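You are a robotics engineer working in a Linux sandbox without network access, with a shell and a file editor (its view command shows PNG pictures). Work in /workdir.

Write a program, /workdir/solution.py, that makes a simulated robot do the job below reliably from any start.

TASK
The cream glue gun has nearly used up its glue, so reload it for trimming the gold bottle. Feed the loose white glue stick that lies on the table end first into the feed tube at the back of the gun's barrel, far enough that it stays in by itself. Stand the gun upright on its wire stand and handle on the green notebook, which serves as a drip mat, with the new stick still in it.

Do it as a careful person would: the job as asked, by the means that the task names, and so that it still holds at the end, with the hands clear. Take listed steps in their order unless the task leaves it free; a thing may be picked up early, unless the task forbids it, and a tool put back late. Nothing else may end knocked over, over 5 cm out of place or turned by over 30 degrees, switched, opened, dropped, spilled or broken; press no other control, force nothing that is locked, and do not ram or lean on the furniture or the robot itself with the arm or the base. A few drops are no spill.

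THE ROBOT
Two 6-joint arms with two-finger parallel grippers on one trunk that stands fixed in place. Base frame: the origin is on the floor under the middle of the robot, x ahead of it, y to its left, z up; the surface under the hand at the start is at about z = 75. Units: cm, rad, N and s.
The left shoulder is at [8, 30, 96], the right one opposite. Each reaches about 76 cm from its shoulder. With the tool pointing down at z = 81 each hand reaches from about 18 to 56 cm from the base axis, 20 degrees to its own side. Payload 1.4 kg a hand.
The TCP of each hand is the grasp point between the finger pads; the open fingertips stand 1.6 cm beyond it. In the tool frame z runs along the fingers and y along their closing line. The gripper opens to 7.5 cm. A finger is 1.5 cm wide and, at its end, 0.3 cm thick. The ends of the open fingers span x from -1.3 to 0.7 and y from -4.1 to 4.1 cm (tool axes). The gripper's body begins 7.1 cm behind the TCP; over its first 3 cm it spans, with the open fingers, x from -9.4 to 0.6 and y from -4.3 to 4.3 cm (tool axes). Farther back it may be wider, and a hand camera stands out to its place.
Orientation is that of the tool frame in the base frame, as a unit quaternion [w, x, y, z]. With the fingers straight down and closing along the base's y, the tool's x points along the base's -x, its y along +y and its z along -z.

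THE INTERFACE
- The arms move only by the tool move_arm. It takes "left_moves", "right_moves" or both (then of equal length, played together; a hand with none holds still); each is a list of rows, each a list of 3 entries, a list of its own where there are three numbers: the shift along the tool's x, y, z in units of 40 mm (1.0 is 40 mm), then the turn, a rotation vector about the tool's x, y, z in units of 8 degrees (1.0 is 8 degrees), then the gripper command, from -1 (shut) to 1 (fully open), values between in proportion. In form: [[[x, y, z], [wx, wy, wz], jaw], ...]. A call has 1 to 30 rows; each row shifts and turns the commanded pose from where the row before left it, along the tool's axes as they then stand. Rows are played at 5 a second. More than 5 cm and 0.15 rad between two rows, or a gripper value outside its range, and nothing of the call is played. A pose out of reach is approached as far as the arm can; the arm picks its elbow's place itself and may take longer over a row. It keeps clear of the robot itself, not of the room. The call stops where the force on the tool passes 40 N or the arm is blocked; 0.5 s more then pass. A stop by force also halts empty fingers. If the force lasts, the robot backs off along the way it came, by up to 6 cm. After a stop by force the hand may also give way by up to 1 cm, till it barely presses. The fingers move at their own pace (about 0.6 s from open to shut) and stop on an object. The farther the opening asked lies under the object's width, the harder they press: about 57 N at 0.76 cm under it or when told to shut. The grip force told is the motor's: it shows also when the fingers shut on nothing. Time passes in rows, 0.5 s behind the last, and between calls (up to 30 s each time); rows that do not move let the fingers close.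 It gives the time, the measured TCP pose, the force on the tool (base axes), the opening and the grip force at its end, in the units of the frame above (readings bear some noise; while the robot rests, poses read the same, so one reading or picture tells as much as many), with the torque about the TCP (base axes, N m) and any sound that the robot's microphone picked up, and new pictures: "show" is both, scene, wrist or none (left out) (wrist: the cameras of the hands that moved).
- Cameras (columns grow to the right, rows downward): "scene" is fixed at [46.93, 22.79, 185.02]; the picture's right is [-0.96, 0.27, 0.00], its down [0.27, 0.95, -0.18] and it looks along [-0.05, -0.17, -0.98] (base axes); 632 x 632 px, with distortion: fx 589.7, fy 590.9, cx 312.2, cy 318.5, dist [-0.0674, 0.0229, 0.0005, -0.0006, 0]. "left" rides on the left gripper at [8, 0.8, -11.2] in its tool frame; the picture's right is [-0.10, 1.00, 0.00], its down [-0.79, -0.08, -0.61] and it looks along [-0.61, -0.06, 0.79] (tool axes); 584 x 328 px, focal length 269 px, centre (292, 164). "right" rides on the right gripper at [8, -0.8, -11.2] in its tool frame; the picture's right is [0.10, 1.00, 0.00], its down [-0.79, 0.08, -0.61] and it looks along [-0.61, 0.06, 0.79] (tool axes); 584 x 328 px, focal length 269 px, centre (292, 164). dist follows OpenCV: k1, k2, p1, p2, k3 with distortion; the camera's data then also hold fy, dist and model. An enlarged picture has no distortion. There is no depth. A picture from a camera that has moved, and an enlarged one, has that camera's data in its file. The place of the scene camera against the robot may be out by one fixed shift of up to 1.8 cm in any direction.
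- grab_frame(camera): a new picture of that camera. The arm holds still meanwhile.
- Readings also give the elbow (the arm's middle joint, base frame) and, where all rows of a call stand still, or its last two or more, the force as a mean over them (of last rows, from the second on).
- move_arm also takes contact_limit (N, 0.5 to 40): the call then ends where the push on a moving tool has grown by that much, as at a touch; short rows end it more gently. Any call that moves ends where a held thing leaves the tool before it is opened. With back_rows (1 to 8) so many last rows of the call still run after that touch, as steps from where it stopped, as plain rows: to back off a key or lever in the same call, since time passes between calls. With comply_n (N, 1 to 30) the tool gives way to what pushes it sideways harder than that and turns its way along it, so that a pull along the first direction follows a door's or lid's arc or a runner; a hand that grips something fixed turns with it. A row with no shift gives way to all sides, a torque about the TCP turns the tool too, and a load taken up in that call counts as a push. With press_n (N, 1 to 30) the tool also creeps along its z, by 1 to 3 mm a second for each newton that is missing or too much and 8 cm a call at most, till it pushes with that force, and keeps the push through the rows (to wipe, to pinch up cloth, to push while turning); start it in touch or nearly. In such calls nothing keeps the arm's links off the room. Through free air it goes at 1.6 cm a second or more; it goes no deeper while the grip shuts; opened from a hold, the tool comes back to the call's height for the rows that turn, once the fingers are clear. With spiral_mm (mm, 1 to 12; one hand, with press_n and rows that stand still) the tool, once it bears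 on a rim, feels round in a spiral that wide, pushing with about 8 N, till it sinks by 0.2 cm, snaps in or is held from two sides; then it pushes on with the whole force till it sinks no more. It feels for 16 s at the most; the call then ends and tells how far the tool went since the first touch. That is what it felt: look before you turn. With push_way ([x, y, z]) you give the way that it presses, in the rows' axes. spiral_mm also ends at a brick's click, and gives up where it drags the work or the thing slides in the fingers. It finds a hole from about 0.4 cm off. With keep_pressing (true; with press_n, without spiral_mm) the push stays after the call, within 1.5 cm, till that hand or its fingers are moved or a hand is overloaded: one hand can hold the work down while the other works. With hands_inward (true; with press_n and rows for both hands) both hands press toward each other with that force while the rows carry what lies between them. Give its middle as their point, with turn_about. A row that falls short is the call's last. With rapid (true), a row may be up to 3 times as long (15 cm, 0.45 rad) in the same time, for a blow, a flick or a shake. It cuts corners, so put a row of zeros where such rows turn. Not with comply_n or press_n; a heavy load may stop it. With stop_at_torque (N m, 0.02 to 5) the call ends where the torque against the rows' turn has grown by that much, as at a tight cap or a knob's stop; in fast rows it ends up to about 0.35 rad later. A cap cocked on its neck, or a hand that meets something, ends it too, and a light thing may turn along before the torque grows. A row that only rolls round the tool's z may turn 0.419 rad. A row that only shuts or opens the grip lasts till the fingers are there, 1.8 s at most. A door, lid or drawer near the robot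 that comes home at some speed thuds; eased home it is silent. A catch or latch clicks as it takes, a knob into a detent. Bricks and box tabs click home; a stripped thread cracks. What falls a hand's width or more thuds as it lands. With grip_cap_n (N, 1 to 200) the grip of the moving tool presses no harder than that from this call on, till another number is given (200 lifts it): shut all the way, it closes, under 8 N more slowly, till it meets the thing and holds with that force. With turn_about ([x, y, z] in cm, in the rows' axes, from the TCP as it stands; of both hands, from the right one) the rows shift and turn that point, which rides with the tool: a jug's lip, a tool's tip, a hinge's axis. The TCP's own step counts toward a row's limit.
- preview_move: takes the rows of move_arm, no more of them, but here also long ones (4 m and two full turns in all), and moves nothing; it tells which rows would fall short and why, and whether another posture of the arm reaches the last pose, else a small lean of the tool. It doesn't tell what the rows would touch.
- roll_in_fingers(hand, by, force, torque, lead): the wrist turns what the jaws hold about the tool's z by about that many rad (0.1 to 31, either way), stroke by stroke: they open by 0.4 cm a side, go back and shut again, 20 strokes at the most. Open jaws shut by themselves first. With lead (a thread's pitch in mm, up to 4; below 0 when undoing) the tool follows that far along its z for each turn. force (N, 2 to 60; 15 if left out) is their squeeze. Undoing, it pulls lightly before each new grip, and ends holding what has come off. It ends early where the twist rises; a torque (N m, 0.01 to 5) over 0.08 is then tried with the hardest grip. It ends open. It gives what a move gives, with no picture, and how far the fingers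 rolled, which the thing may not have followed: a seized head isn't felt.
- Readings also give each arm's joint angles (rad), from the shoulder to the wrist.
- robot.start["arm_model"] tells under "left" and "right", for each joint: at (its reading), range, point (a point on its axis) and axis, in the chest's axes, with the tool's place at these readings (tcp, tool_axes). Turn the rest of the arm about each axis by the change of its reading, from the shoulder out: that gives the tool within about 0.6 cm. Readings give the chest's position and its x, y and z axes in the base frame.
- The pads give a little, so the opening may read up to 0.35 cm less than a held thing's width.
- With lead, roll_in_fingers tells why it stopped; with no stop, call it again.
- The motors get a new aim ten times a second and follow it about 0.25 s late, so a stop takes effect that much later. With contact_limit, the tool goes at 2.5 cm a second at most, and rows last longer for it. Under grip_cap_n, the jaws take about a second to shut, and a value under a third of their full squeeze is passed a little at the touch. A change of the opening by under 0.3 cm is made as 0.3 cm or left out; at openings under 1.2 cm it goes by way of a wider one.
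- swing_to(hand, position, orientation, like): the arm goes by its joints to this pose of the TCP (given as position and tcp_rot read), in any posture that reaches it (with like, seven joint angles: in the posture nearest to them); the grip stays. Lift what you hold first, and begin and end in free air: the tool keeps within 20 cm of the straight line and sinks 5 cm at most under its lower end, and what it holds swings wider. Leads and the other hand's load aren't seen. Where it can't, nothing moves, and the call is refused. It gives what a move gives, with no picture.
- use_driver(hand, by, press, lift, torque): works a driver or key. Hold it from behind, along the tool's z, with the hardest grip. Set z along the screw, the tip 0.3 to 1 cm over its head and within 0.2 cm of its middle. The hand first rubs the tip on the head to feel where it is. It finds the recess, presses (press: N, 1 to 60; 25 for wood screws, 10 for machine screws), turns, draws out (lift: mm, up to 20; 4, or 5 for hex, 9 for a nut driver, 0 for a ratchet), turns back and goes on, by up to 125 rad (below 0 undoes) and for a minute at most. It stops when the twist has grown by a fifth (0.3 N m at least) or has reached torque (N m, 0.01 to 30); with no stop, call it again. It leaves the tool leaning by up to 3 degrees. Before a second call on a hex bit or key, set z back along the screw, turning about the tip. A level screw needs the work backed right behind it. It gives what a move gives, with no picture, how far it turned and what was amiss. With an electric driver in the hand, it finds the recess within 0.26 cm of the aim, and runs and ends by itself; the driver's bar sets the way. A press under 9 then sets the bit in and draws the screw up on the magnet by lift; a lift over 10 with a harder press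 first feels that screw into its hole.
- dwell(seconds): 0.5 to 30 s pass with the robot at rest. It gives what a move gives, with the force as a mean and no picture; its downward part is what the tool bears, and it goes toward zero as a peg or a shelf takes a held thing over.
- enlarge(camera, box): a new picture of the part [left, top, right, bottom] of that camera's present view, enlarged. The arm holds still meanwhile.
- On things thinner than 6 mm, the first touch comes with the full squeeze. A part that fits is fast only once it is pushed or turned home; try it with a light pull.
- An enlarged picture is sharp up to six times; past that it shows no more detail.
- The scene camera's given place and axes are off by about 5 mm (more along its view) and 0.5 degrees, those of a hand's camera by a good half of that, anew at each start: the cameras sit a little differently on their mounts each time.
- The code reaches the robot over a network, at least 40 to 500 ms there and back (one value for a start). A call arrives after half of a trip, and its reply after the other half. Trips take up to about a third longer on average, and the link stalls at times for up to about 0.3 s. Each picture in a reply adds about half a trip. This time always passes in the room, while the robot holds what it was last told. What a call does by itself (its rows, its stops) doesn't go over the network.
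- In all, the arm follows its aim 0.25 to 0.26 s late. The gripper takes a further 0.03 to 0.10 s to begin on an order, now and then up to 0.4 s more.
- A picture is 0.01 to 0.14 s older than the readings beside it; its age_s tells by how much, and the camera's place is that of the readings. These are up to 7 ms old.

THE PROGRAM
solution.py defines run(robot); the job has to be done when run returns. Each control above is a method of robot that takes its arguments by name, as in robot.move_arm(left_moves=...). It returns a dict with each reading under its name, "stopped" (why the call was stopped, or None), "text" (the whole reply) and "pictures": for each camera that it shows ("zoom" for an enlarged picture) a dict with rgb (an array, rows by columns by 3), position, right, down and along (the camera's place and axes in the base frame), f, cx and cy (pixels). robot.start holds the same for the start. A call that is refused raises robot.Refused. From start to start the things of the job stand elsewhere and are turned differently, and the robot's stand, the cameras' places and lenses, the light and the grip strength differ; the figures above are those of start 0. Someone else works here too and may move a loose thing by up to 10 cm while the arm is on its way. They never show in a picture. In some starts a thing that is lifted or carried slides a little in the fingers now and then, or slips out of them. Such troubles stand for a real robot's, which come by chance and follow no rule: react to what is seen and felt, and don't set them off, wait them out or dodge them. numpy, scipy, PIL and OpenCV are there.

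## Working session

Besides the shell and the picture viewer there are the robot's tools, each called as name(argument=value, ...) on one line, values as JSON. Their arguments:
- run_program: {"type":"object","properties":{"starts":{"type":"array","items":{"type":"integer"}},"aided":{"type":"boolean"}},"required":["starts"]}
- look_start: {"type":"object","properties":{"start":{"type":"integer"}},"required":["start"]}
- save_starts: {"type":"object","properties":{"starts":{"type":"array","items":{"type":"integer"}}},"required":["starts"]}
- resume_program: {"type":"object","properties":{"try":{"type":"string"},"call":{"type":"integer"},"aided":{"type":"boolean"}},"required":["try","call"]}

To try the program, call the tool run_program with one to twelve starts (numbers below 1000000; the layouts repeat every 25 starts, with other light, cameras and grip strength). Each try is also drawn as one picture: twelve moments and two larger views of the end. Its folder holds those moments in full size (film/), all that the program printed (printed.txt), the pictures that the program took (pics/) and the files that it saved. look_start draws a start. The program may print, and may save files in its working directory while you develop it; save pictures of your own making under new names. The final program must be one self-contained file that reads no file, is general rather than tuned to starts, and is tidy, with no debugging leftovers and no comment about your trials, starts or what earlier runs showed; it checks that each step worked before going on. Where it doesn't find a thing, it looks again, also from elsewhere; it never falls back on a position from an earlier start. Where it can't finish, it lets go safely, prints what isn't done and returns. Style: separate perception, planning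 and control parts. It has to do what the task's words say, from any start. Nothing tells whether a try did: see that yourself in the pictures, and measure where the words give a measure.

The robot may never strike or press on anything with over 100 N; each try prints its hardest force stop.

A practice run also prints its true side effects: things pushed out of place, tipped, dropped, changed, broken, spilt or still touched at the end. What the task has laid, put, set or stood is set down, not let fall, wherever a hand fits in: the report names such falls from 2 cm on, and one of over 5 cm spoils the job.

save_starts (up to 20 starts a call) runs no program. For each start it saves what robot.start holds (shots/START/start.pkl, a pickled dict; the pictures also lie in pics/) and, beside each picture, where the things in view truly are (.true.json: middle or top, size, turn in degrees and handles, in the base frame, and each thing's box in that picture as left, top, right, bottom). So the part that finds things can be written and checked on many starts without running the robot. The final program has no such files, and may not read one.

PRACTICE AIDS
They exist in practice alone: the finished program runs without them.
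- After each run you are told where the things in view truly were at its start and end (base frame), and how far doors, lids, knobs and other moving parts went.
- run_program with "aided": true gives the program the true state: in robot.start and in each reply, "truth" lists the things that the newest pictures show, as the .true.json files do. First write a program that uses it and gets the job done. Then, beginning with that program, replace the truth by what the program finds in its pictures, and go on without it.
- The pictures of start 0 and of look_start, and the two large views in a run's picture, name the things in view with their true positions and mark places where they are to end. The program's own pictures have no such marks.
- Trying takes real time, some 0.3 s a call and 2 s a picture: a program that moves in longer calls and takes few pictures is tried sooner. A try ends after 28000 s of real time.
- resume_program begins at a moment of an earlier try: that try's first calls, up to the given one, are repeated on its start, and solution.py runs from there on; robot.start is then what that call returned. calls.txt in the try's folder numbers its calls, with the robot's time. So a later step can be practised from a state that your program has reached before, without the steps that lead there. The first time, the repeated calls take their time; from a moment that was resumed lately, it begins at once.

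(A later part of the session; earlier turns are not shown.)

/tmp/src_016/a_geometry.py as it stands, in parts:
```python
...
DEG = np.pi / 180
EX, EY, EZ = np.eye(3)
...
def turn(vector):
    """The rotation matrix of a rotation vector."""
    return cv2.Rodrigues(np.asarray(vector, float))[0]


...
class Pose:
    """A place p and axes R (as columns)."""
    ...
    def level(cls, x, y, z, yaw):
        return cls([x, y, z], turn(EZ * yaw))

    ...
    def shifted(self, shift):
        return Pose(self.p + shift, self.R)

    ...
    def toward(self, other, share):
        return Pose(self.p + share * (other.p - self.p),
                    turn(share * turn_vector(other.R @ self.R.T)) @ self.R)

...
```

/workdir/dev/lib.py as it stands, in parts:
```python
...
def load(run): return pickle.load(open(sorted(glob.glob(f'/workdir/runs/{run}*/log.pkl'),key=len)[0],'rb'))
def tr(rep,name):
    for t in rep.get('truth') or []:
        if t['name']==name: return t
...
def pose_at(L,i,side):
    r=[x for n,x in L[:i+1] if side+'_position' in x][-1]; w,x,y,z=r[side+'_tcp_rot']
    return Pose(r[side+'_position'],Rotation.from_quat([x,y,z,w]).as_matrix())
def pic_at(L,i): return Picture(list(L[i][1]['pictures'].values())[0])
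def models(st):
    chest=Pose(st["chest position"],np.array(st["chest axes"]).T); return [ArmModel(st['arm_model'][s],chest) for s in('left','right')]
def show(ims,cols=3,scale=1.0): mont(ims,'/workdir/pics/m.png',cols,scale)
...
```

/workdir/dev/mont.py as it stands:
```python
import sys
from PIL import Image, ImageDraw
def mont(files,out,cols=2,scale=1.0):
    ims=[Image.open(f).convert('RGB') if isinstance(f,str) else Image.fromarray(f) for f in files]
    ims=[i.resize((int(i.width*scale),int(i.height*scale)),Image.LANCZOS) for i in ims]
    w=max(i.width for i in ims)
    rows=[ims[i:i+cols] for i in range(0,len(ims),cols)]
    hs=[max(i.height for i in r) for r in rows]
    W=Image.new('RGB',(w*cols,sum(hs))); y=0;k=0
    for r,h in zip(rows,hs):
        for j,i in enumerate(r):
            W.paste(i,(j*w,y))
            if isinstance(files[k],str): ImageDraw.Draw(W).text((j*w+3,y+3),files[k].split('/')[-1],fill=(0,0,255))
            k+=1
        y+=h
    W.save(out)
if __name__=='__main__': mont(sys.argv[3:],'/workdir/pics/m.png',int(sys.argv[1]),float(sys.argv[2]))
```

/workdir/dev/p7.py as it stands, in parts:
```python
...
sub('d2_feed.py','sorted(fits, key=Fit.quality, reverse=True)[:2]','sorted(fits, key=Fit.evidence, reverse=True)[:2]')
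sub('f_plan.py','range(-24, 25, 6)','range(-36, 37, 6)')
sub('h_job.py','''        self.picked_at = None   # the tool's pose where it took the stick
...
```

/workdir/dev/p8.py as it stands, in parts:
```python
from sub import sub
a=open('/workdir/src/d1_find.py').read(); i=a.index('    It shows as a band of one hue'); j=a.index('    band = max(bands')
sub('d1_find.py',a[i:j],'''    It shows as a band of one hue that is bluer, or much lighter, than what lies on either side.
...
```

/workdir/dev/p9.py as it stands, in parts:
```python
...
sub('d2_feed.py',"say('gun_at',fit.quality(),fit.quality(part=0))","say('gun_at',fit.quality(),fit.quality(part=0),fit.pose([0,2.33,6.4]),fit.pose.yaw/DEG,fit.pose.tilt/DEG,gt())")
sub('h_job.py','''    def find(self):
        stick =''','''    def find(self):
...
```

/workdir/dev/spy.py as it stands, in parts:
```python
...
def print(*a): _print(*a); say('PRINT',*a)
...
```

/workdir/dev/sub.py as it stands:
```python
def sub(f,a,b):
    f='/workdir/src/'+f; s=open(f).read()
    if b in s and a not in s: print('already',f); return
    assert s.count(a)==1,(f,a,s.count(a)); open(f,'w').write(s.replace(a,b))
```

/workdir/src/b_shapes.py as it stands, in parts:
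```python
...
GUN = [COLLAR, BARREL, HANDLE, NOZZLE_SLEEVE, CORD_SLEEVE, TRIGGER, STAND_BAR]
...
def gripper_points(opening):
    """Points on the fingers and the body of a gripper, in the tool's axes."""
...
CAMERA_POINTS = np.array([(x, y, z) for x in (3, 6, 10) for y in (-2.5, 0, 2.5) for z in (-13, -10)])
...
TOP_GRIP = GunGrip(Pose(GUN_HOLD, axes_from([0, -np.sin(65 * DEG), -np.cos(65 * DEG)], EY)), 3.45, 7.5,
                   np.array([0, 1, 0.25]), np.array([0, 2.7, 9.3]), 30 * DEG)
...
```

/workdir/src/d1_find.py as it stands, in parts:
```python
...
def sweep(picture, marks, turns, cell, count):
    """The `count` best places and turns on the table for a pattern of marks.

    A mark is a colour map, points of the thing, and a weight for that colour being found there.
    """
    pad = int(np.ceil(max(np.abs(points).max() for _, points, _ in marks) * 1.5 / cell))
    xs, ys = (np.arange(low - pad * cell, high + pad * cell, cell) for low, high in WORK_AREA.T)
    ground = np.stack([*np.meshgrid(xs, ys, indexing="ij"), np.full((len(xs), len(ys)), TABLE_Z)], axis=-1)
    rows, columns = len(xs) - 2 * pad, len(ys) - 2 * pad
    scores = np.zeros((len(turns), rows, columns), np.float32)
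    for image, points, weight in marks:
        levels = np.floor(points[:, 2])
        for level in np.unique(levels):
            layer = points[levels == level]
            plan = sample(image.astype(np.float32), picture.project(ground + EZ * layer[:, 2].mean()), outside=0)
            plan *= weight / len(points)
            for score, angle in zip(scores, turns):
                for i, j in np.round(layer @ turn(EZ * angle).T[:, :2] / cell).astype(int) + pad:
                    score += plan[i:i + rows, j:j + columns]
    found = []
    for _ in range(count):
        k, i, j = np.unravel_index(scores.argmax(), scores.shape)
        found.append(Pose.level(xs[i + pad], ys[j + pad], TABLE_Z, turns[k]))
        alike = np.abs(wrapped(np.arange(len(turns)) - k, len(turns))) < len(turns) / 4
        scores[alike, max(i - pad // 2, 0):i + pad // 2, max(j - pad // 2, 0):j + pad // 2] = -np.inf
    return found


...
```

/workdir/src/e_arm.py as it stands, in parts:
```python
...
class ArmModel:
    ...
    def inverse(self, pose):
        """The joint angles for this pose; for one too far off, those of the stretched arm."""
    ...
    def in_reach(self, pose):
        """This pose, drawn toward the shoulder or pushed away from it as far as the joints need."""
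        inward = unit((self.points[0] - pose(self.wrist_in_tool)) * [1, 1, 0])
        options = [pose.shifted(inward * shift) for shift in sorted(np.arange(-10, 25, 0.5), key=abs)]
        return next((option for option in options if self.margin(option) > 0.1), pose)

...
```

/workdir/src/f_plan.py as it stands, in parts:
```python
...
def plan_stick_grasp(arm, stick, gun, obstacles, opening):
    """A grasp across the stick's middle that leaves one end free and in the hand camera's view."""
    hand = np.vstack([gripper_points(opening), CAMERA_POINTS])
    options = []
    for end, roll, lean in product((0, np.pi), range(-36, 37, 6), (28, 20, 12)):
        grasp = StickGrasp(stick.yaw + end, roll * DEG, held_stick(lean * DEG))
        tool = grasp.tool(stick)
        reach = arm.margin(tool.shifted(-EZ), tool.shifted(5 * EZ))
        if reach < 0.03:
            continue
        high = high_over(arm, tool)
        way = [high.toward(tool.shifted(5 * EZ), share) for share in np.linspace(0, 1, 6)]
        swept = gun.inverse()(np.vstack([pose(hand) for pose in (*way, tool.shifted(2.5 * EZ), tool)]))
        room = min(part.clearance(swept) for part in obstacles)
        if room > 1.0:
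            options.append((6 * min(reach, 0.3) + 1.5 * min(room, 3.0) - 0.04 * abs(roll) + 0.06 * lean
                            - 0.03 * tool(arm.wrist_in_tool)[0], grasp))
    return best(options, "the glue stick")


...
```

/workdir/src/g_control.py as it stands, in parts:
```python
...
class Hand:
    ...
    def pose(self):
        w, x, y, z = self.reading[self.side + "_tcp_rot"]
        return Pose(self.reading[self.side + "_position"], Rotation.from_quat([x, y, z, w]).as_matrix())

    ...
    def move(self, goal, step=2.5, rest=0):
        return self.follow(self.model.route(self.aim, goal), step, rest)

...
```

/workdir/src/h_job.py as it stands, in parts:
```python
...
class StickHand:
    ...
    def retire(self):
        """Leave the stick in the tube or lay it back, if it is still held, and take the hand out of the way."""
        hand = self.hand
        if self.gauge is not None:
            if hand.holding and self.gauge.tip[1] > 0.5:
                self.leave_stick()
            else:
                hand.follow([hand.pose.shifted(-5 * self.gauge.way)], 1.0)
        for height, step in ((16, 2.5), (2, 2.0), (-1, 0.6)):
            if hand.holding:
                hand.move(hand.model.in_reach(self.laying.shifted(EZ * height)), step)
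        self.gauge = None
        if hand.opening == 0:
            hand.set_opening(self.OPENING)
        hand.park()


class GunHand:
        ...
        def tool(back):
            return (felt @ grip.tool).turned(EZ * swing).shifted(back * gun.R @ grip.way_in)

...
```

run_program(starts=[79,80,81,82,83,84,85,86,87], aided=true)

```text
start 79: the program ran to its end; ended at 135 s after 110 calls; force stops 0; side effects: none; picture: runs/028_start79/film.png
truly, at the start (base frame, cm): glue stick middle [55.0, -27.0, 75.5], turned 0.0 degrees; glue gun feed tube top [62.0, -6.2, 84.9], turned 0.0 degrees; glue gun middle [62.0, -7.3, 81.4], turned -90.0 degrees; notebook middle [65.1, 27.7, 75.6], turned -46.0 degrees; glue gun trigger middle [62.0, -8.4, 79.4], slid to -0.0 (shut 0.0, open 1.4); wooden gift tag middle [69.5, -39.0, 75.1], turned -78.0 degrees; red satin ribbon middle [75.0, -26.6, 75.2], its own corners [[63.4, -25.2, 75.0], [63.7, -28.9, 75.0], [86.4, -27.5, 75.7], [86.4, -24.2, 75.1]], 100% lying open; wire stand middle [62.0, -0.8, 76.0], turned to -0.0 degrees (shut 0.0, open 62.0); box lid middle [72.5, -51.0, 80.2], turned -84.0 degrees; gold rhinestone strip middle [76.4, -20.9, 75.1], its own corners [[65.1, -21.8, 75.1], [65.3, -23.2, 75.1], [87.9, -20.7, 75.1], [87.7, -19.2, 75.1]], 100% lying open; gift box middle [72.5, -51.0, 77.6], turned -84.0 degrees; silver rhinestone strip middle [75.2, 8.0, 75.1], its own corners [[64.6, 11.7, 75.1], [64.2, 10.2, 75.1], [86.1, 5.1, 75.1], [86.5, 6.6, 75.1]], 100% lying open; gold rosette middle [82.5, -31.0, 75.4], turned -80.0 degrees
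truly, at the end (base frame, cm): glue stick middle [69.4, 28.6, 88.8], turned 159.0 degrees; glue gun feed tube top [65.0, 27.5, 86.2], turned 106.0 degrees; glue gun middle [66.0, 27.8, 82.7], turned 16.0 degrees; notebook middle [65.1, 27.7, 75.6], turned -46.0 degrees; wire stand middle [59.8, 26.0, 77.3], turned to -0.0 degrees (shut 0.0, open 62.0)
truly, parts that move: glue gun trigger slides from 0 (shut) to 14 (open) mm: -0 at the start, -0 to -0 on the way, -0 at the end; wire stand turns from 0 (shut) to 62 (open) degrees: -0 at the start, -0 to 0.3 on the way, -0 at the end; heat switch slides from 0 (shut) to 6 (open) mm: 0 at the start, 0 to 0 on the way, 0 at the end; dial turns from 0 (shut) to 355 (open) degrees: 0 at the start, 0 to 0 on the way, 0 at the end
Done: the stick is 3.7 cm deep in the gun, which stands on the notebook.

start 80: the program ran to its end; ended at 273 s after 211 calls; force stops 0; side effects: none; picture: runs/028_start80/film.png
truly, at the start (base frame, cm): glue stick middle [45.0, -27.0, 75.5], turned 0.0 degrees; glue gun feed tube top [52.0, -6.2, 84.9], turned 0.0 degrees; glue gun middle [52.0, -7.3, 81.4], turned -90.0 degrees; notebook middle [42.1, 24.2, 75.6], turned 100.0 degrees; heat switch middle [50.3, -9.5, 82.0], slid to 0.0 (shut 0.0, open 0.6); wooden gift tag middle [59.5, -39.0, 75.1], turned -78.0 degrees; glue gun trigger middle [52.0, -8.4, 79.4], slid to -0.0 (shut 0.0, open 1.4); red satin ribbon middle [65.0, -26.6, 75.2], its own corners [[53.4, -25.2, 75.0], [53.7, -28.9, 75.0], [76.4, -27.5, 75.7], [76.4, -24.2, 75.1]], 100% lying open; gold rhinestone strip middle [66.4, -20.9, 75.1], its own corners [[55.1, -21.8, 75.1], [55.3, -23.2, 75.1], [77.9, -20.7, 75.1], [77.7,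 -19.2, 75.1]], 100% lying open; box lid middle [62.5, -51.0, 80.2], turned -84.0 degrees; gift box middle [62.5, -51.0, 77.6], turned -84.0 degrees; wire stand middle [52.0, -0.8, 76.0], turned to -0.0 degrees (shut 0.0, open 62.0); gold rosette middle [72.5, -31.0, 75.4], turned -80.0 degrees; silver rhinestone strip middle [65.2, 8.0, 75.1], its own corners [[54.6, 11.7, 75.1], [54.2, 10.2, 75.1], [76.1, 5.1, 75.1], [76.5, 6.6, 75.1]], 100% lying open; silver rosette middle [75.0, -35.5, 75.4], turned -60.0 degrees; paint dish middle [72.0, 52.0, 76.7], turned -90.0 degrees
truly, at the end (base frame, cm): glue stick middle [44.5, 26.7, 88.8], turned -128.0 degrees; glue gun feed tube top [41.2, 24.0, 86.2], turned 128.0 degrees; glue gun middle [42.0, 24.6, 82.7], turned 38.0 degrees; notebook middle [42.1, 24.2, 75.6], turned 100.0 degrees; heat switch middle [44.8, 24.7, 83.3], slid to 0.0 (shut 0.0, open 0.6); glue gun trigger middle [43.0, 25.4, 80.7], slid to -0.0 (shut 0.0, open 1.4); wire stand middle [37.0, 20.7, 77.3], turned to -0.0 degrees (shut 0.0, open 62.0); box lid middle [62.5, -51.0, 80.2], turned -84.0 degrees; wooden gift tag middle [59.5, -39.0, 75.1], turned -78.0 degrees; gift box middle [62.5, -51.0, 77.6], turned -84.0 degrees; glue stick cup middle [61.5, -63.5, 78.0], turned -90.0 degrees
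truly, parts that move: heat switch slides from 0 (shut) to 6 (open) mm: 0 at the start, 0 to 0 on the way, 0 at the end; glue gun trigger slides from 0 (shut) to 14 (open) mm: -0 at the start, -0 to -0 on the way, -0 at the end; wire stand turns from 0 (shut) to 62 (open) degrees: -0 at the start, -0 to 0.3 on the way, -0 at the end
Trouble: the glue gun has slipped out of the fingers.
Done: the stick is 3.8 cm deep in the gun, which stands on the notebook.

start 81: the program ran to its end; ended at 161 s after 123 calls; force stops 0; side effects: none; picture: runs/028_start81/film.png
truly, at the start (base frame, cm): glue stick middle [55.0, -27.0, 75.5], turned 0.0 degrees; glue gun feed tube top [62.0, -6.2, 84.9], turned 0.0 degrees; glue gun middle [62.0, -7.3, 81.4], turned -90.0 degrees; notebook middle [60.3, 31.1, 75.6], turned 91.0 degrees; glue gun trigger middle [62.0, -8.4, 79.4], slid to -0.0 (shut 0.0, open 1.4); wooden gift tag middle [69.5, -39.0, 75.1], turned -78.0 degrees; red satin ribbon middle [75.0, -26.6, 75.2], its own corners [[63.4, -25.2, 75.0], [63.7, -28.9, 75.0], [86.4, -27.5, 75.7], [86.4, -24.2, 75.1]], 100% lying open; wire stand middle [62.0, -0.8, 76.0], turned to -0.0 degrees (shut 0.0, open 62.0); box lid middle [72.5, -51.0, 80.2], turned -84.0 degrees; gold rhinestone strip middle [76.4, -20.9, 75.1], its own corners [[65.1, -21.8, 75.1], [65.3, -23.2, 75.1], [87.9, -20.7, 75.1], [87.7, -19.2, 75.1]], 100% lying open; silver rhinestone strip middle [75.2, 8.0, 75.1], its own corners [[64.6, 11.7, 75.1], [64.2, 10.2, 75.1], [86.1, 5.1, 75.1], [86.5, 6.6, 75.1]], 100% lying open; gold rosette middle [82.5, -31.0, 75.4], turned -80.0 degrees
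truly, at the end (base frame, cm): glue stick middle [64.3, 29.4, 88.7], turned 137.0 degrees; glue gun feed tube top [60.4, 31.4, 86.2], turned 63.0 degrees; glue gun middle [61.3, 31.0, 82.7], turned -27.0 degrees; notebook middle [60.3, 31.1, 75.6], turned 91.0 degrees; wire stand middle [55.6, 33.9, 77.3], turned to -0.0 degrees (shut 0.0, open 62.0); heat switch middle [62.6, 28.5, 83.3], slid to 0.0 (shut 0.0, open 0.6); glue gun trigger middle [62.4, 30.4, 80.7], slid to -0.0 (shut 0.0, open 1.4)
truly, parts that move: glue gun trigger slides from 0 (shut) to 14 (open) mm: -0 at the start, -0 to -0 on the way, -0 at the end; wire stand turns from 0 (shut) to 62 (open) degrees: -0 at the start, -0 to 0.2 on the way, -0 at the end; heat switch slides from 0 (shut) to 6 (open) mm: 0 at the start, 0 to 0 on the way, 0 at the end; dial turns from 0 (shut) to 355 (open) degrees: 0 at the start, 0 to 0 on the way, 0 at the end
Done: the stick is 3.6 cm deep in the gun, which stands on the notebook.

start 82: the program ran to its end; ended at 121 s after 107 calls; force stops 0; side effects: none; picture: runs/028_start82/film.png
truly, at the start (base frame, cm): glue stick middle [50.0, -27.0, 75.5], turned 0.0 degrees; glue gun feed tube top [57.0, -6.2, 84.9], turned 0.0 degrees; glue gun middle [57.0, -7.3, 81.4], turned -90.0 degrees; notebook middle [47.5, 31.4, 75.6], turned -48.0 degrees; glue gun trigger middle [57.0, -8.4, 79.4], slid to -0.0 (shut 0.0, open 1.4); wooden gift tag middle [64.5, -39.0, 75.1], turned -78.0 degrees; red satin ribbon middle [70.0, -26.6, 75.2], its own corners [[58.4, -25.2, 75.0], [58.7, -28.9, 75.0], [81.4, -27.5, 75.7], [81.4, -24.2, 75.1]], 100% lying open; gold rhinestone strip middle [71.4, -20.9, 75.1], its own corners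 [[60.1, -21.8, 75.1], [60.3, -23.2, 75.1], [82.9, -20.7, 75.1], [82.7, -19.2, 75.1]], 100% lying open; box lid middle [67.5, -51.0, 80.2], turned -84.0 degrees; wire stand middle [57.0, -0.8, 76.0], turned to -0.0 degrees (shut 0.0, open 62.0); gift box middle [67.5, -51.0, 77.6], turned -84.0 degrees; silver rhinestone strip middle [70.2, 8.0, 75.1], its own corners [[59.6, 11.7, 75.1], [59.2, 10.2, 75.1], [81.1, 5.1, 75.1], [81.5, 6.6, 75.1]], 100% lying open; gold rosette middle [77.5, -31.0, 75.4], turned -80.0 degrees; silver rosette middle [80.0, -35.5, 75.4], turned -60.0 degrees; glue stick cup middle [66.5, -63.5, 78.0], turned -90.0 degrees
truly, at the end (base frame, cm): glue stick middle [52.3, 32.0, 88.7], turned 164.0 degrees; glue gun feed tube top [48.1, 31.0, 86.2], turned 104.0 degrees; glue gun middle [49.1, 31.2, 82.7], turned 14.0 degrees; notebook middle [47.5, 31.4, 75.6], turned -48.0 degrees; heat switch middle [51.7, 30.2, 83.3], slid to 0.0 (shut 0.0, open 0.6); glue gun trigger middle [50.3, 31.5, 80.7], slid to -0.0 (shut 0.0, open 1.4); wire stand middle [42.9, 29.7, 77.3], turned to -0.0 degrees (shut 0.0, open 62.0); box lid middle [67.5, -51.0, 80.2], turned -84.0 degrees; wooden gift tag middle [64.5, -39.0, 75.1], turned -78.0 degrees
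truly, parts that move: glue gun trigger slides from 0 (shut) to 14 (open) mm: -0 at the start, -0 to -0 on the way, -0 at the end; wire stand turns from 0 (shut) to 62 (open) degrees: -0 at the start, -0 to 0.5 on the way, -0 at the end; heat switch slides from 0 (shut) to 6 (open) mm: 0 at the start, 0 to 0 on the way, 0 at the end
Done: the stick is 3.8 cm deep in the gun, which stands on the notebook.

start 83: the program ran to its end; ended at 138 s after 118 calls; force stops 0; side effects: none; picture: runs/028_start83/film.png
truly, at the start (base frame, cm): glue stick middle [50.0, -27.0, 75.5], turned 0.0 degrees; glue gun feed tube top [57.0, -6.2, 84.9], turned 0.0 degrees; glue gun middle [57.0, -7.3, 81.4], turned -90.0 degrees; notebook middle [56.6, 24.5, 75.6], turned -7.0 degrees; heat switch middle [55.3, -9.5, 82.0], slid to 0.0 (shut 0.0, open 0.6); glue gun trigger middle [57.0, -8.4, 79.4], slid to -0.0 (shut 0.0, open 1.4); wooden gift tag middle [64.5, -39.0, 75.1], turned -78.0 degrees; red satin ribbon middle [70.0, -26.6, 75.2], its own corners [[58.4, -25.2, 75.0], [58.7, -28.9, 75.0], [81.4, -27.5, 75.7], [81.4, -24.2, 75.1]], 100% lying open; gold rhinestone strip middle [71.4, -20.9, 75.1], its own corners [[60.1, -21.8, 75.1], [60.3, -23.2, 75.1], [82.9, -20.7, 75.1], [82.7, -19.2, 75.1]], 100% lying open; box lid middle [67.5, -51.0, 80.2], turned -84.0 degrees; wire stand middle [57.0, -0.8, 76.0], turned to -0.0 degrees (shut 0.0, open 62.0); gift box middle [67.5, -51.0, 77.6], turned -84.0 degrees; silver rhinestone strip middle [70.2, 8.0, 75.1], its own corners [[59.6, 11.7, 75.1], [59.2, 10.2, 75.1], [81.1, 5.1, 75.1], [81.5, 6.6, 75.1]], 100% lying open; gold rosette middle [77.5, -31.0, 75.4], turned -80.0 degrees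; silver rosette middle [80.0, -35.5, 75.4], turned -60.0 degrees; glue stick cup middle [66.5, -63.5, 78.0], turned -90.0 degrees
truly, at the end (base frame, cm): glue stick middle [58.9, 20.3, 88.8], turned -164.0 degrees; glue gun feed tube top [57.0, 24.4, 86.2], turned 25.0 degrees; glue gun middle [57.5, 23.4, 82.7], turned -65.0 degrees; notebook middle [56.6, 24.5, 75.6], turned -7.0 degrees; wire stand middle [54.8, 29.3, 77.3], turned to -0.0 degrees (shut 0.0, open 62.0); heat switch middle [56.9, 20.7, 83.3], slid to 0.0 (shut 0.0, open 0.6); glue gun trigger middle [58.0, 22.4, 80.7], slid to -0.0 (shut 0.0, open 1.4); box lid middle [67.5, -51.0, 80.2], turned -84.0 degrees; wooden gift tag middle [64.5, -39.0, 75.1], turned -78.0 degrees
truly, parts that move: heat switch slides from 0 (shut) to 6 (open) mm: 0 at the start, 0 to 0 on the way, 0 at the end; glue gun trigger slides from 0 (shut) to 14 (open) mm: -0 at the start, -0 to -0 on the way, -0 at the end; wire stand turns from 0 (shut) to 62 (open) degrees: -0 at the start, -0 to 0.1 on the way, -0 at the end; dial turns from 0 (shut) to 355 (open) degrees: 0 at the start, 0 to 0 on the way, 0 at the end
Done: the stick is 3.5 cm deep in the gun, which stands on the notebook.

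start 84: the program ran to its end; ended at 182 s after 113 calls; force stops 0; side effects: none; picture: runs/028_start84/film.png
truly, at the start (base frame, cm): glue stick middle [55.0, -27.0, 75.5], turned 0.0 degrees; glue gun feed tube top [62.0, -6.2, 84.9], turned 0.0 degrees; glue gun middle [62.0, -7.3, 81.4], turned -90.0 degrees; notebook middle [58.6, 32.6, 75.6], turned -39.0 degrees; glue gun trigger middle [62.0, -8.4, 79.4], slid to -0.0 (shut 0.0, open 1.4); wooden gift tag middle [69.5, -39.0, 75.1], turned -78.0 degrees; red satin ribbon middle [75.0, -26.6, 75.2], its own corners [[63.4, -25.2, 75.0], [63.7, -28.9, 75.0], [86.4, -27.5, 75.7], [86.4, -24.2, 75.1]], 100% lying open; wire stand middle [62.0, -0.8, 76.0], turned to -0.0 degrees (shut 0.0, open 62.0); box lid middle [72.5, -51.0, 80.2], turned -84.0 degrees; gold rhinestone strip middle [76.4, -20.9, 75.1], its own corners [[65.1, -21.8, 75.1], [65.3, -23.2, 75.1], [87.9, -20.7, 75.1], [87.7, -19.2, 75.1]], 100% lying open; gift box middle [72.5, -51.0, 77.6], turned -84.0 degrees; silver rhinestone strip middle [75.2, 8.0, 75.1], its own corners [[64.6, 11.7, 75.1], [64.2, 10.2, 75.1], [86.1, 5.1, 75.1], [86.5, 6.6, 75.1]], 100% lying open
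truly, at the end (base frame, cm): glue stick middle [63.1, 34.1, 88.8], turned 133.0 degrees; glue gun feed tube top [59.0, 32.5, 86.2], turned 112.0 degrees; glue gun middle [60.0, 32.9, 82.7], turned 22.0 degrees; notebook middle [58.6, 32.6, 75.6], turned -39.0 degrees; wire stand middle [54.0, 30.5, 77.3], turned to -0.0 degrees (shut 0.0, open 62.0); glue gun trigger middle [61.0, 33.4, 80.7], slid to -0.0 (shut 0.0, open 1.4); heat switch middle [62.6, 32.2, 83.3], slid to 0.0 (shut 0.0, open 0.6)
truly, parts that move: glue gun trigger slides from 0 (shut) to 14 (open) mm: -0 at the start, -0 to -0 on the way, -0 at the end; wire stand turns from 0 (shut) to 62 (open) degrees: -0 at the start, -0 to -0 on the way, -0 at the end; heat switch slides from 0 (shut) to 6 (open) mm: 0 at the start, 0 to 0 on the way, 0 at the end; dial turns from 0 (shut) to 355 (open) degrees: 0 at the start, 0 to 0 on the way, 0 at the end
Done: the stick is 3.9 cm deep in the gun, which stands on the notebook.

start 85: the program ran to its end; ended at 146 s after 113 calls; force stops 0; side effects: none; picture: runs/028_start85/film.png
truly, at the start (base frame, cm): glue stick middle [50.0, -27.0, 75.5], turned 0.0 degrees; glue gun feed tube top [57.0, -6.2, 84.9], turned 0.0 degrees; glue gun middle [57.0, -7.3, 81.4], turned -90.0 degrees; notebook middle [56.0, 29.0, 75.6], turned 17.0 degrees; glue gun trigger middle [57.0, -8.4, 79.4], slid to -0.0 (shut 0.0, open 1.4); wooden gift tag middle [64.5, -39.0, 75.1], turned -78.0 degrees; red satin ribbon middle [70.0, -26.6, 75.2], its own corners [[58.4, -25.2, 75.0], [58.7, -28.9, 75.0], [81.4, -27.5, 75.7], [81.4, -24.2, 75.1]], 100% lying open; gold rhinestone strip middle [71.4, -20.9, 75.1], its own corners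 [[60.1, -21.8, 75.1], [60.3, -23.2, 75.1], [82.9, -20.7, 75.1], [82.7, -19.2, 75.1]], 100% lying open; box lid middle [67.5, -51.0, 80.2], turned -84.0 degrees; wire stand middle [57.0, -0.8, 76.0], turned to -0.0 degrees (shut 0.0, open 62.0); gift box middle [67.5, -51.0, 77.6], turned -84.0 degrees; gold rosette middle [77.5, -31.0, 75.4], turned -80.0 degrees; silver rhinestone strip middle [70.2, 8.0, 75.1], its own corners [[59.6, 11.7, 75.1], [59.2, 10.2, 75.1], [81.1, 5.1, 75.1], [81.5, 6.6, 75.1]], 100% lying open; glue stick cup middle [66.5, -63.5, 78.0], turned -90.0 degrees; paint dish middle [77.0, 52.0, 76.7], turned -90.0 degrees
truly, at the end (base frame, cm): glue stick middle [59.9, 25.4, 88.8], turned 147.0 degrees; glue gun feed tube top [56.9, 28.6, 86.2], turned 43.0 degrees; glue gun middle [57.6, 27.9, 82.7], turned -47.0 degrees; notebook middle [56.0, 29.0, 75.6], turned 17.0 degrees; wire stand middle [53.2, 32.6, 77.3], turned to 0.1 degrees (shut 0.0, open 62.0); heat switch middle [58.0, 25.1, 83.3], slid to 0.0 (shut 0.0, open 0.6); glue gun trigger middle [58.5, 27.0, 80.7], slid to -0.0 (shut 0.0, open 1.4); box lid middle [67.5, -51.0, 80.2], turned -84.0 degrees; wooden gift tag middle [64.5, -39.0, 75.1], turned -78.0 degrees
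truly, parts that move: glue gun trigger slides from 0 (shut) to 14 (open) mm: -0 at the start, -0 to -0 on the way, -0 at the end; wire stand turns from 0 (shut) to 62 (open) degrees: -0 at the start, -0 to 0.3 on the way, 0.1 at the end; heat switch slides from 0 (shut) to 6 (open) mm: 0 at the start, 0 to 0 on the way, 0 at the end; dial turns from 0 (shut) to 355 (open) degrees: 0 at the start, 0 to 0 on the way, 0 at the end
Done: the stick is 3.6 cm deep in the gun, which stands on the notebook.

start 86: the program ran to its end; ended at 169 s after 111 calls; force stops 0; side effects: none; picture: runs/028_start86/film.png
truly, at the start (base frame, cm): glue stick middle [50.0, -27.0, 75.5], turned 0.0 degrees; glue gun feed tube top [57.0, -6.2, 84.9], turned 0.0 degrees; glue gun middle [57.0, -7.3, 81.4], turned -90.0 degrees; notebook middle [58.3, 33.6, 75.6], turned -7.0 degrees; glue gun trigger middle [57.0, -8.4, 79.4], slid to -0.0 (shut 0.0, open 1.4); wooden gift tag middle [64.5, -39.0, 75.1], turned -78.0 degrees; red satin ribbon middle [70.0, -26.6, 75.2], its own corners [[58.4, -25.2, 75.0], [58.7, -28.9, 75.0], [81.4, -27.5, 75.7], [81.4, -24.2, 75.1]], 100% lying open; gold rhinestone strip middle [71.4, -20.9, 75.1], its own corners [[60.1, -21.8, 75.1], [60.3, -23.2, 75.1], [82.9, -20.7, 75.1], [82.7, -19.2, 75.1]], 100% lying open; box lid middle [67.5, -51.0, 80.2], turned -84.0 degrees; wire stand middle [57.0, -0.8, 76.0], turned to -0.0 degrees (shut 0.0, open 62.0); gift box middle [67.5, -51.0, 77.6], turned -84.0 degrees; gold rosette middle [77.5, -31.0, 75.4], turned -80.0 degrees; silver rhinestone strip middle [70.2, 8.0, 75.1], its own corners [[59.6, 11.7, 75.1], [59.2, 10.2, 75.1], [81.1, 5.1, 75.1], [81.5, 6.6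, 75.1]], 100% lying open; silver rosette middle [80.0, -35.5, 75.4], turned -60.0 degrees; glue stick cup middle [66.5, -63.5, 78.0], turned -90.0 degrees; paint dish middle [77.0, 52.0, 76.7], turned -90.0 degrees
truly, at the end (base frame, cm): glue stick middle [61.2, 37.2, 88.7], turned -154.0 degrees; glue gun feed tube top [58.7, 33.6, 86.2], turned 144.0 degrees; glue gun middle [59.3, 34.4, 82.7], turned 54.0 degrees; notebook middle [58.3, 33.6, 75.6], turned -7.0 degrees; glue gun trigger middle [60.0, 35.4, 80.7], slid to -0.0 (shut 0.0, open 1.4); heat switch middle [62.0, 35.3, 83.3], slid to 0.0 (shut 0.0, open 0.6); wire stand middle [55.6, 29.2, 77.3], turned to -0.0 degrees (shut 0.0, open 62.0); box lid middle [67.5, -51.0, 80.2], turned -84.0 degrees; wooden gift tag middle [64.5, -39.0, 75.1], turned -78.0 degrees
truly, parts that move: glue gun trigger slides from 0 (shut) to 14 (open) mm: -0 at the start, -0 to -0 on the way, -0 at the end; wire stand turns from 0 (shut) to 62 (open) degrees: -0 at the start, -0 to 1.7 on the way, -0 at the end; heat switch slides from 0 (shut) to 6 (open) mm: 0 at the start, 0 to 0 on the way, 0 at the end; dial turns from 0 (shut) to 355 (open) degrees: 0 at the start, 0 to 0 on the way, 0 at the end
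Done: the stick is 3.9 cm deep in the gun, which stands on the notebook.

start 87: the program ran to its end; ended at 173 s after 120 calls; force stops 0; side effects: none; picture: runs/028_start87/film.png
truly, at the start (base frame, cm): glue stick middle [50.0, -27.0, 75.5], turned 0.0 degrees; glue gun feed tube top [57.0, -6.2, 84.9], turned 0.0 degrees; glue gun middle [57.0, -7.3, 81.4], turned -90.0 degrees; notebook middle [49.0, 37.8, 75.6], turned -89.0 degrees; glue gun trigger middle [57.0, -8.4, 79.4], slid to -0.0 (shut 0.0, open 1.4); wooden gift tag middle [64.5, -39.0, 75.1], turned -78.0 degrees; red satin ribbon middle [70.0, -26.6, 75.2], its own corners [[58.4, -25.2, 75.0], [58.7, -28.9, 75.0], [81.4, -27.5, 75.7], [81.4, -24.2, 75.1]], 100% lying open; gold rhinestone strip middle [71.4, -20.9, 75.1], its own corners [[60.1, -21.8, 75.1], [60.3, -23.2, 75.1], [82.9, -20.7, 75.1], [82.7, -19.2, 75.1]], 100% lying open; wire stand middle [57.0, -0.8, 76.0], turned to -0.0 degrees (shut 0.0, open 62.0); box lid middle [67.5, -51.0, 80.2], turned -84.0 degrees; gift box middle [67.5, -51.0, 77.6], turned -84.0 degrees; silver rhinestone strip middle [70.2, 8.0, 75.1], its own corners [[59.6, 11.7, 75.1], [59.2, 10.2, 75.1], [81.1, 5.1, 75.1], [81.5, 6.6, 75.1]], 100% lying open; gold rosette middle [77.5, -31.0, 75.4], turned -80.0 degrees; silver rosette middle [80.0, -35.5, 75.4], turned -60.0 degrees; glue stick cup middle [66.5, -63.5, 78.0], turned -90.0 degrees
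truly, at the end (base frame, cm): glue stick middle [53.1, 35.4, 88.8], turned -120.0 degrees; glue gun feed tube top [49.2, 37.5, 86.2], turned 62.0 degrees; glue gun middle [50.2, 37.0, 82.7], turned -28.0 degrees; notebook middle [49.0, 37.8, 75.6], turned -89.0 degrees; wire stand middle [44.5, 40.0, 77.3], turned to -0.0 degrees (shut 0.0, open 62.0); heat switch middle [51.3, 34.5, 83.3], slid to 0.0 (shut 0.0, open 0.6); glue gun trigger middle [51.2, 36.4, 80.7], slid to -0.0 (shut 0.0, open 1.4); box lid middle [67.5, -51.0, 80.2], turned -84.0 degrees; wooden gift tag middle [64.5, -39.0, 75.1], turned -78.0 degrees
truly, parts that move: glue gun trigger slides from 0 (shut) to 14 (open) mm: -0 at the start, -0 to -0 on the way, -0 at the end; wire stand turns from 0 (shut) to 62 (open) degrees: -0 at the start, -0 to 1.5 on the way, -0 at the end; heat switch slides from 0 (shut) to 6 (open) mm: 0 at the start, 0 to 0 on the way, 0 at the end; dial turns from 0 (shut) to 355 (open) degrees: 0 at the start, 0 to 0 on the way, 0 at the end
Done: the stick is 4.2 cm deep in the gun, which stands on the notebook.
```

```bash
cd /workdir/dev; export OMP_NUM_THREADS=1 OPENBLAS_NUM_THREADS=1; python3 ev.py 028 | grep -v "^     Done"; cd ..; for d in runs/028*; do echo "$d dabs $(grep -c ' dab ' $d/log.txt) ent $(grep -c 'entered' $d/log.txt) tips $(grep -c ' tip ' $d/log.txt) pickfail $(grep -c 'pick failed' $d/log.txt) $(grep -h 'TEXT\|STOPPED' $d/log.txt | cut -c1-110 | tr '\n' '|') $(grep stick_depth $d/log.txt | awk '{printf "%s:%s(%s) ",$3,$4,$5}')"; done; grep "gun_at\|righting\|lifted\|gripped" runs/028_start80/log.txt | cut -c1-140
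```

```text
028_start79 111c 134s depth 3.74 tilt 0 z 82.7 feet 2.1 noz 0.7 yaw 106 stand -0.0 moved: red.ribbon 1.6/-2
028_start80 212c 271s depth 3.99 tilt 0 z 82.7 feet 2.3 noz -0.0 yaw 128 stand -0.0 moved: red.ribbon 3.8/-3, gold.strip 4.1/14, silver.strip 2.2/3
     Trouble: the glue gun has slipped out of the fingers. | Done: the stick is 3.8 cm deep in the gun, which stands on the notebook.
028_start81 124c 159s depth 3.94 tilt 0 z 82.7 feet 2.0 noz 1.0 yaw 63 stand -0.0 moved: red.ribbon 1.7/0
028_start82 108c 120s depth 3.95 tilt 0 z 82.7 feet 1.5 noz 1.0 yaw 104 stand -0.0 moved: red.ribbon 1.4/-2, silver.strip 1.1/-0
028_start83 119c 137s depth 3.80 tilt 0 z 82.7 feet 1.2 noz 1.4 yaw 25 stand -0.0 moved: red.ribbon 1.1/-1
028_start84 114c 178s depth 3.86 tilt 0 z 82.7 feet 1.7 noz 1.2 yaw 112 stand -0.0 moved: red.ribbon 1.6/2, gold.strip 0.5/-4
028_start85 114c 144s depth 3.90 tilt 0 z 82.7 feet 1.4 noz 1.3 yaw 43 stand 0.1 moved: red.ribbon 1.4/-2
028_start86 112c 166s depth 3.94 tilt 0 z 82.7 feet 1.7 noz 1.0 yaw 144 stand -0.0 moved: red.ribbon 0.9/-2, gold.strip 0.8/2
028_start87 121c 171s depth 3.85 tilt 0 z 82.7 feet 1.8 noz 1.3 yaw 62 stand -0.0 moved: red.ribbon 1.7/-1, gold.strip 0.8/2, silver.strip 1.4/3
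runs/028_start79 dabs 2 ent 1 tips 3 pickfail 0  1.0:3.75(3.72) 1.0:3.7(3.77) 
runs/028_start80 dabs 1 ent 1 tips 3 pickfail 0 [80] STOPPED stopped in row 5 (left hand): the held thing left the tool; the commanded pose is now the measure|[140] TEXT left hand out of reach, approached as far as the arm can: row 3 (row 3: joint 4 at its end (1 is at| 1.0:3.85(3.97) 1.0:4.0(3.98) 1.0:3.8(4.01) 
runs/028_start81 dabs 2 ent 1 tips 3 pickfail 1  1.0:3.55(3.91) 0.82:3.6(3.95) 
runs/028_start82 dabs 1 ent 1 tips 3 pickfail 0  1.0:3.85(3.94) 1.0:3.85(4.01) 
runs/028_start83 dabs 1 ent 1 tips 3 pickfail 1  1.0:3.75(3.8) 1.0:3.55(3.79) 
runs/028_start84 dabs 3 ent 1 tips 3 pickfail 0  1.0:3.95(3.78) 1.0:3.95(3.89) 
runs/028_start85 dabs 2 ent 1 tips 3 pickfail 0  1.0:3.7(3.89) 1.0:3.65(3.9) 
runs/028_start86 dabs 2 ent 1 tips 3 pickfail 0  1.0:4.15(3.97) 1.0:3.95(3.95) 
runs/028_start87 dabs 1 ent 1 tips 3 pickfail 1  1.0:3.95(3.89) 0.94:4.25(3.86) 
[5] gun_at 0.69 0.98 [52.06 -8.03 81.43] 0.24 0.81 ([52.0, -7.3, 81.4], 0.0, 0)
[22] gripped 3.55
[80] lifted 3.49 0.0 ([60.6, -6.7, 76.8], -13.0, 91)
[87] gun_at 0.48 0.59 [60.7  -7.53 76.93] -13.45 93.09 ([60.6, -6.7, 76.8], -13.0, 91)
[88] righting False [-0.6 -4.5  3.5] [0.91 0.3  0.3 ] [40.02 -6.86 77.2 ] 50.0 93.0
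[102] gripped 3.95
[104] lifted 3.95 3.87 ([58.7, -7.2, 81.3], -13.0, 97)
[124] gun_at 0.47 0.84 [42.13 -0.89 76.86] 47.06 92.66 ([42.2, -0.2, 76.8], 47.0, 92)
[125] righting True [-0.6   8.33  7.19] [ 0.95  0.02 -0.31] [ 42.46 -18.09  75.  ] 10.0 0.0
[137] gripped 4.9
[139] lifted 4.9 4.9 ([41.7, -0.1, 83.6], 42.0, 92)
[162] gun_at 0.79 0.96 [ 42.07 -16.05  81.43] 10.4 0.84 ([42.1, -15.1, 81.4], 10.0, 0)
[178] gripped 3.47
[182] lifted 3.47 3.47 ([40.7, -13.6, 86.4], 9.0, 5)
[208] gun_at 0.68 0.9 [41.86 24.35 82.69] 128.16 0.58 ([42.0, 24.6, 82.7], 128.0, 0)
```

```bash
cd /workdir/dev; export OMP_NUM_THREADS=1 OPENBLAS_NUM_THREADS=1; python3 - <<'EOF'
from lib import *
L=load('028_start80'); last={}
for i,(n,r) in enumerate(L):
    for k in('red satin ribbon','gold rhinestone strip','silver rhinestone strip'):
        t=tr(r,k)
        if t and (k not in last or np.linalg.norm(np.array(t['centre'])-last[k])>0.35): print(i,k,t['centre']); last[k]=t['centre']
l,r=models(L[0][1])
for i in range(138,144): p=pose_at(L,i,'left'); a=L[i][1].get('_aim_left'); print(i,p.p,l.inverse(p),a and l.inverse(Pose(*a)))
ks=[i for i,(n,r) in enumerate(L) if n=='grab_frame:scene']; print(ks)
show([pic_at(L,i).rgb for i in ks[-7:]][:6],3,0.6)
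EOF
```

```text
0 red satin ribbon [65.0, -26.6, 75.2]
0 gold rhinestone strip [66.4, -20.9, 75.1]
0 silver rhinestone strip [65.2, 8.0, 75.1]
80 red satin ribbon [64.1, -25.8, 75.2]
80 gold rhinestone strip [65.9, -20.7, 75.1]
102 red satin ribbon [63.9, -25.5, 75.2]
104 red satin ribbon [61.7, -24.8, 75.3]
104 gold rhinestone strip [62.9, -19.8, 75.1]
105 gold rhinestone strip [60.2, -19.8, 75.1]
107 gold rhinestone strip [64.9, -18.9, 75.1]
114 red satin ribbon [62.6, -24.8, 75.3]
114 gold rhinestone strip [65.8, -18.9, 75.1]
139 red satin ribbon [62.0, -24.0, 75.3]
140 gold rhinestone strip [64.5, -17.7, 75.1]
141 gold rhinestone strip [64.1, -17.5, 75.1]
144 red satin ribbon [62.7, -24.1, 75.3]
183 red satin ribbon [62.3, -23.9, 75.4]
185 silver rhinestone strip [65.7, 7.1, 75.1]
187 silver rhinestone strip [66.2, 6.3, 75.1]
138 [37.93  4.18 77.96] [0.52 1.03 1.17 1.08 1.23 0.27] None
139 [37.7   4.46 85.  ] [0.52 0.96 1.03 1.33 1.24 0.27] [0.52 0.92 1.03 1.34 1.23 0.27]
140 [37.83  4.42 90.48] [0.52 0.93 0.87 1.51 1.24 0.27] [0.52 0.93 0.87 1.51 1.24 0.27]
141 [ 39.65  -9.75 103.95] [ 1.16  0.79  0.88  0.89  2.7  -0.07] [ 1.16  0.77  0.91  0.83  2.74 -0.07]
142 [39.66 -9.82 92.25] [ 1.16  0.82  1.3   0.41  2.7  -0.07] [ 1.16  0.84  1.31  0.36  2.74 -0.07]
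143 [39.66 -9.82 92.25] [ 1.16  0.82  1.3   0.41  2.7  -0.07] None
[1, 4, 8, 25, 78, 86, 88, 123, 125, 161, 164, 180, 210]
```

View /workdir/pics/m.png

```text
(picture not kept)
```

```bash
cd /workdir/dev; export OMP_NUM_THREADS=1 OPENBLAS_NUM_THREADS=1; python3 - <<'EOF'
from lib import *
n=0
for d in sorted(glob.glob('/workdir/runs/01[12568]*')+glob.glob('/workdir/runs/02[18]*')+glob.glob('/workdir/runs/00[6789]*')):
    try: L=pickle.load(open(d+'/log.pkl','rb'))
    except Exception: continue
    g=tr(L[0][1],'glue gun'); b0=tr(L[0][1],'notebook')
    if not g: continue
    n+=1; gx=g['centre'][0]; out=''
    for i,(k,r) in enumerate(L):
        s=tr(r,'glue stick')
        if r.get('right_position',[0,0,99])[2]<78: break
        if s and np.hypot(s['centre'][0]-gx+7,s['centre'][1]+27)>1.5: out=f"stick call {i} rel gun ({s['centre'][0]-gx:.1f},{s['centre'][1]},{s['centre'][2]}) yaw {s['yaw']}"
    bs=[tr(r,'notebook')['centre'] for k,r in L if tr(r,'notebook')]
    if bs and np.linalg.norm(np.array(bs[0])-bs[-1])>1: out+=f' book moved {np.array(bs[-1])-bs[0]}'
    if out: print(d[-11:],out)
print(n)
EOF
```

```text
/006_start6  book moved [1.  5.7 0. ]
/012_start1 stick call 28 rel gun (-8.7,-22.0,75.6) yaw 0.0
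/012_start2 stick call 38 rel gun (-5.5,-17.7,75.6) yaw 0.0
016_start28 stick call 38 rel gun (-15.7,-25.4,75.6) yaw -177.0
016_start32 stick call 43 rel gun (-2.4,-23.7,75.6) yaw 180.0
016_start36 stick call 32 rel gun (-5.4,-33.6,75.6) yaw 0.0
018_start50 stick call 43 rel gun (-0.9,-22.4,75.6) yaw 0.0
018_start51 stick call 30 rel gun (-8.0,-32.0,75.6) yaw 0.0
018_start52  book moved [-5.8 -0.3  0. ]
018_start55 stick call 42 rel gun (-10.1,-32.7,75.6) yaw 175.0
018_start57 stick call 30 rel gun (-10.2,-22.8,75.6) yaw -178.0
018_start58 stick call 49 rel gun (-5.9,-33.8,75.6) yaw 0.0
018_start59 stick call 58 rel gun (-16.0,-25.4,75.6) yaw -177.0
021_start51 stick call 42 rel gun (-2.1,-24.0,75.6) yaw 180.0
021_start56 stick call 48 rel gun (0.2,-25.5,75.6) yaw -3.0
021_start57 stick call 42 rel gun (-16.3,-29.3,75.6) yaw 155.0
021_start58 stick call 46 rel gun (-2.6,-31.3,75.6) yaw 180.0
028_start81 stick call 48 rel gun (-7.9,-18.0,75.6) yaw 0.0
028_start83 stick call 44 rel gun (-14.5,-22.5,75.6) yaw 3.0
028_start87 stick call 48 rel gun (-3.0,-31.6,75.6) yaw 180.0
69
```

```bash
cd /workdir/dev; export OMP_NUM_THREADS=1 OPENBLAS_NUM_THREADS=1; python3 - <<'EOF'
from sub import sub
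sub('f_plan.py','''    """A grasp across the stick's middle that leaves one end free and in the hand camera's view."""
    hand = np.vstack([gripper_points(opening), CAMERA_POINTS])
    options = []
''','''    """A grasp across the stick's middle that leaves one end free and in the hand camera's view.

    The hand needs more room on the upper part of its way down, where that camera does not guide it yet.
    """
    hand = np.vstack([gripper_points(opening), CAMERA_POINTS])

    def clearance(poses):
        swept = gun.inverse()(np.vstack([pose(hand) for pose in poses]))
        return min(part.clearance(swept) for part in obstacles)

    options = []
''')
sub('f_plan.py','''        way = [high.toward(tool.shifted(5 * EZ), share) for share in np.linspace(0, 1, 6)]
        swept = gun.inverse()(np.vstack([pose(hand) for pose in (*way, tool.shifted(2.5 * EZ), tool)]))
        room = min(part.clearance(swept) for part in obstacles)
        if room > 1.0:
            options.append((6 * min(reach, 0.3) + 1.5 * min(room, 3.0)''','''        room = min(clearance([high.toward(tool.shifted(5 * EZ), share) for share in np.linspace(0, 1, 6)]) - 1.0,
                   clearance([tool.shifted(2.5 * EZ), tool]) - 0.1)
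        if room > 0:
            options.append((6 * min(reach, 0.3) + 1.5 * min(room, 2.5)''')
sub('h_job.py','''            if hand.holding:
                hand.move(hand.model.in_reach(self.laying''','''            if hand.holding and self.laying:
                hand.move(hand.model.in_reach(self.laying''')
sub('d1_find.py','''            for score, angle in zip(scores, turns):
                for i, j in np.round(layer @ turn(EZ * angle).T[:, :2] / cell).astype(int) + pad:
                    score += plan[i:i + rows, j:j + columns]
''','''            for k, angle in enumerate(turns):
                for i, j in np.round(layer @ turn(EZ * angle).T[:, :2] / cell).astype(int) + pad:
                    scores[k] += plan[i:i + rows, j:j + columns]
''')
EOF
python3 - <<'EOF'
from lib import *
l,r=models(load('023')[0][1])
for gx in (52,62):
  g=Pose.level(gx,-9.63,75,0)
  for y in (-17,-18,-19,-20,-21,-24,-27,-30,-33,-36):
    row=''
    for x in np.arange(-7,4,1.0):
        if np.hypot(x+7,y+27)>10.6: continue
        try: q=plan_stick_grasp(r,Pose.level(gx+x,y,75.55,0),g,GUN+([TOP_GRIP.hand] if y+9.63<-11 else []),3); row+=f"{round(q.roll/DEG):4d}{'r' if q.heading>1 else ' '}"
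        except Trouble: row+='   . '
    print(gx,y,row)
EOF
```

```text
52 -17    0    0    0    0 
52 -18    0    0    0    0  -24    . 
52 -19    0    0    0    0    0    6    0 
52 -20    0    0    0    0    0   12    0    0 
52 -21    0    0    0    0    0    0    0    0    0 
52 -24    0    0    0    0    0    0    0    0    0    0    0 
52 -27    0    0    0    0    0    0    0    0    0    0    0 
52 -30    0    0    0    0    0    0    0    0    0    0   -6 
52 -33    0    0    0    0    0    0    0    0    0r
52 -36    0    0    0    0    0    0 
62 -17    0    0    0   -6 
62 -18    0    0    0   -6  -24    . 
62 -19    0    0    0   -6   -6  -36  -12 
62 -20    0    0    0   -6   -6  -36  -12  -18 
62 -21    0    0    0   -6   -6  -12  -12  -18  -18 
62 -24    0    0   -6   -6  -12  -12  -12  -18  -18  -24  -24 
62 -27    0   -6   -6   -6  -12  -12  -18  -18  -24  -24  -30 
62 -30   -6   -6   -6  -12  -12  -18  -18  -24  -24  -30  -30 
62 -33    0r  -6    6r   6r  12r  12r  18r  18r -30 
62 -36    0r   0r   6r   6r  12r  12r
```

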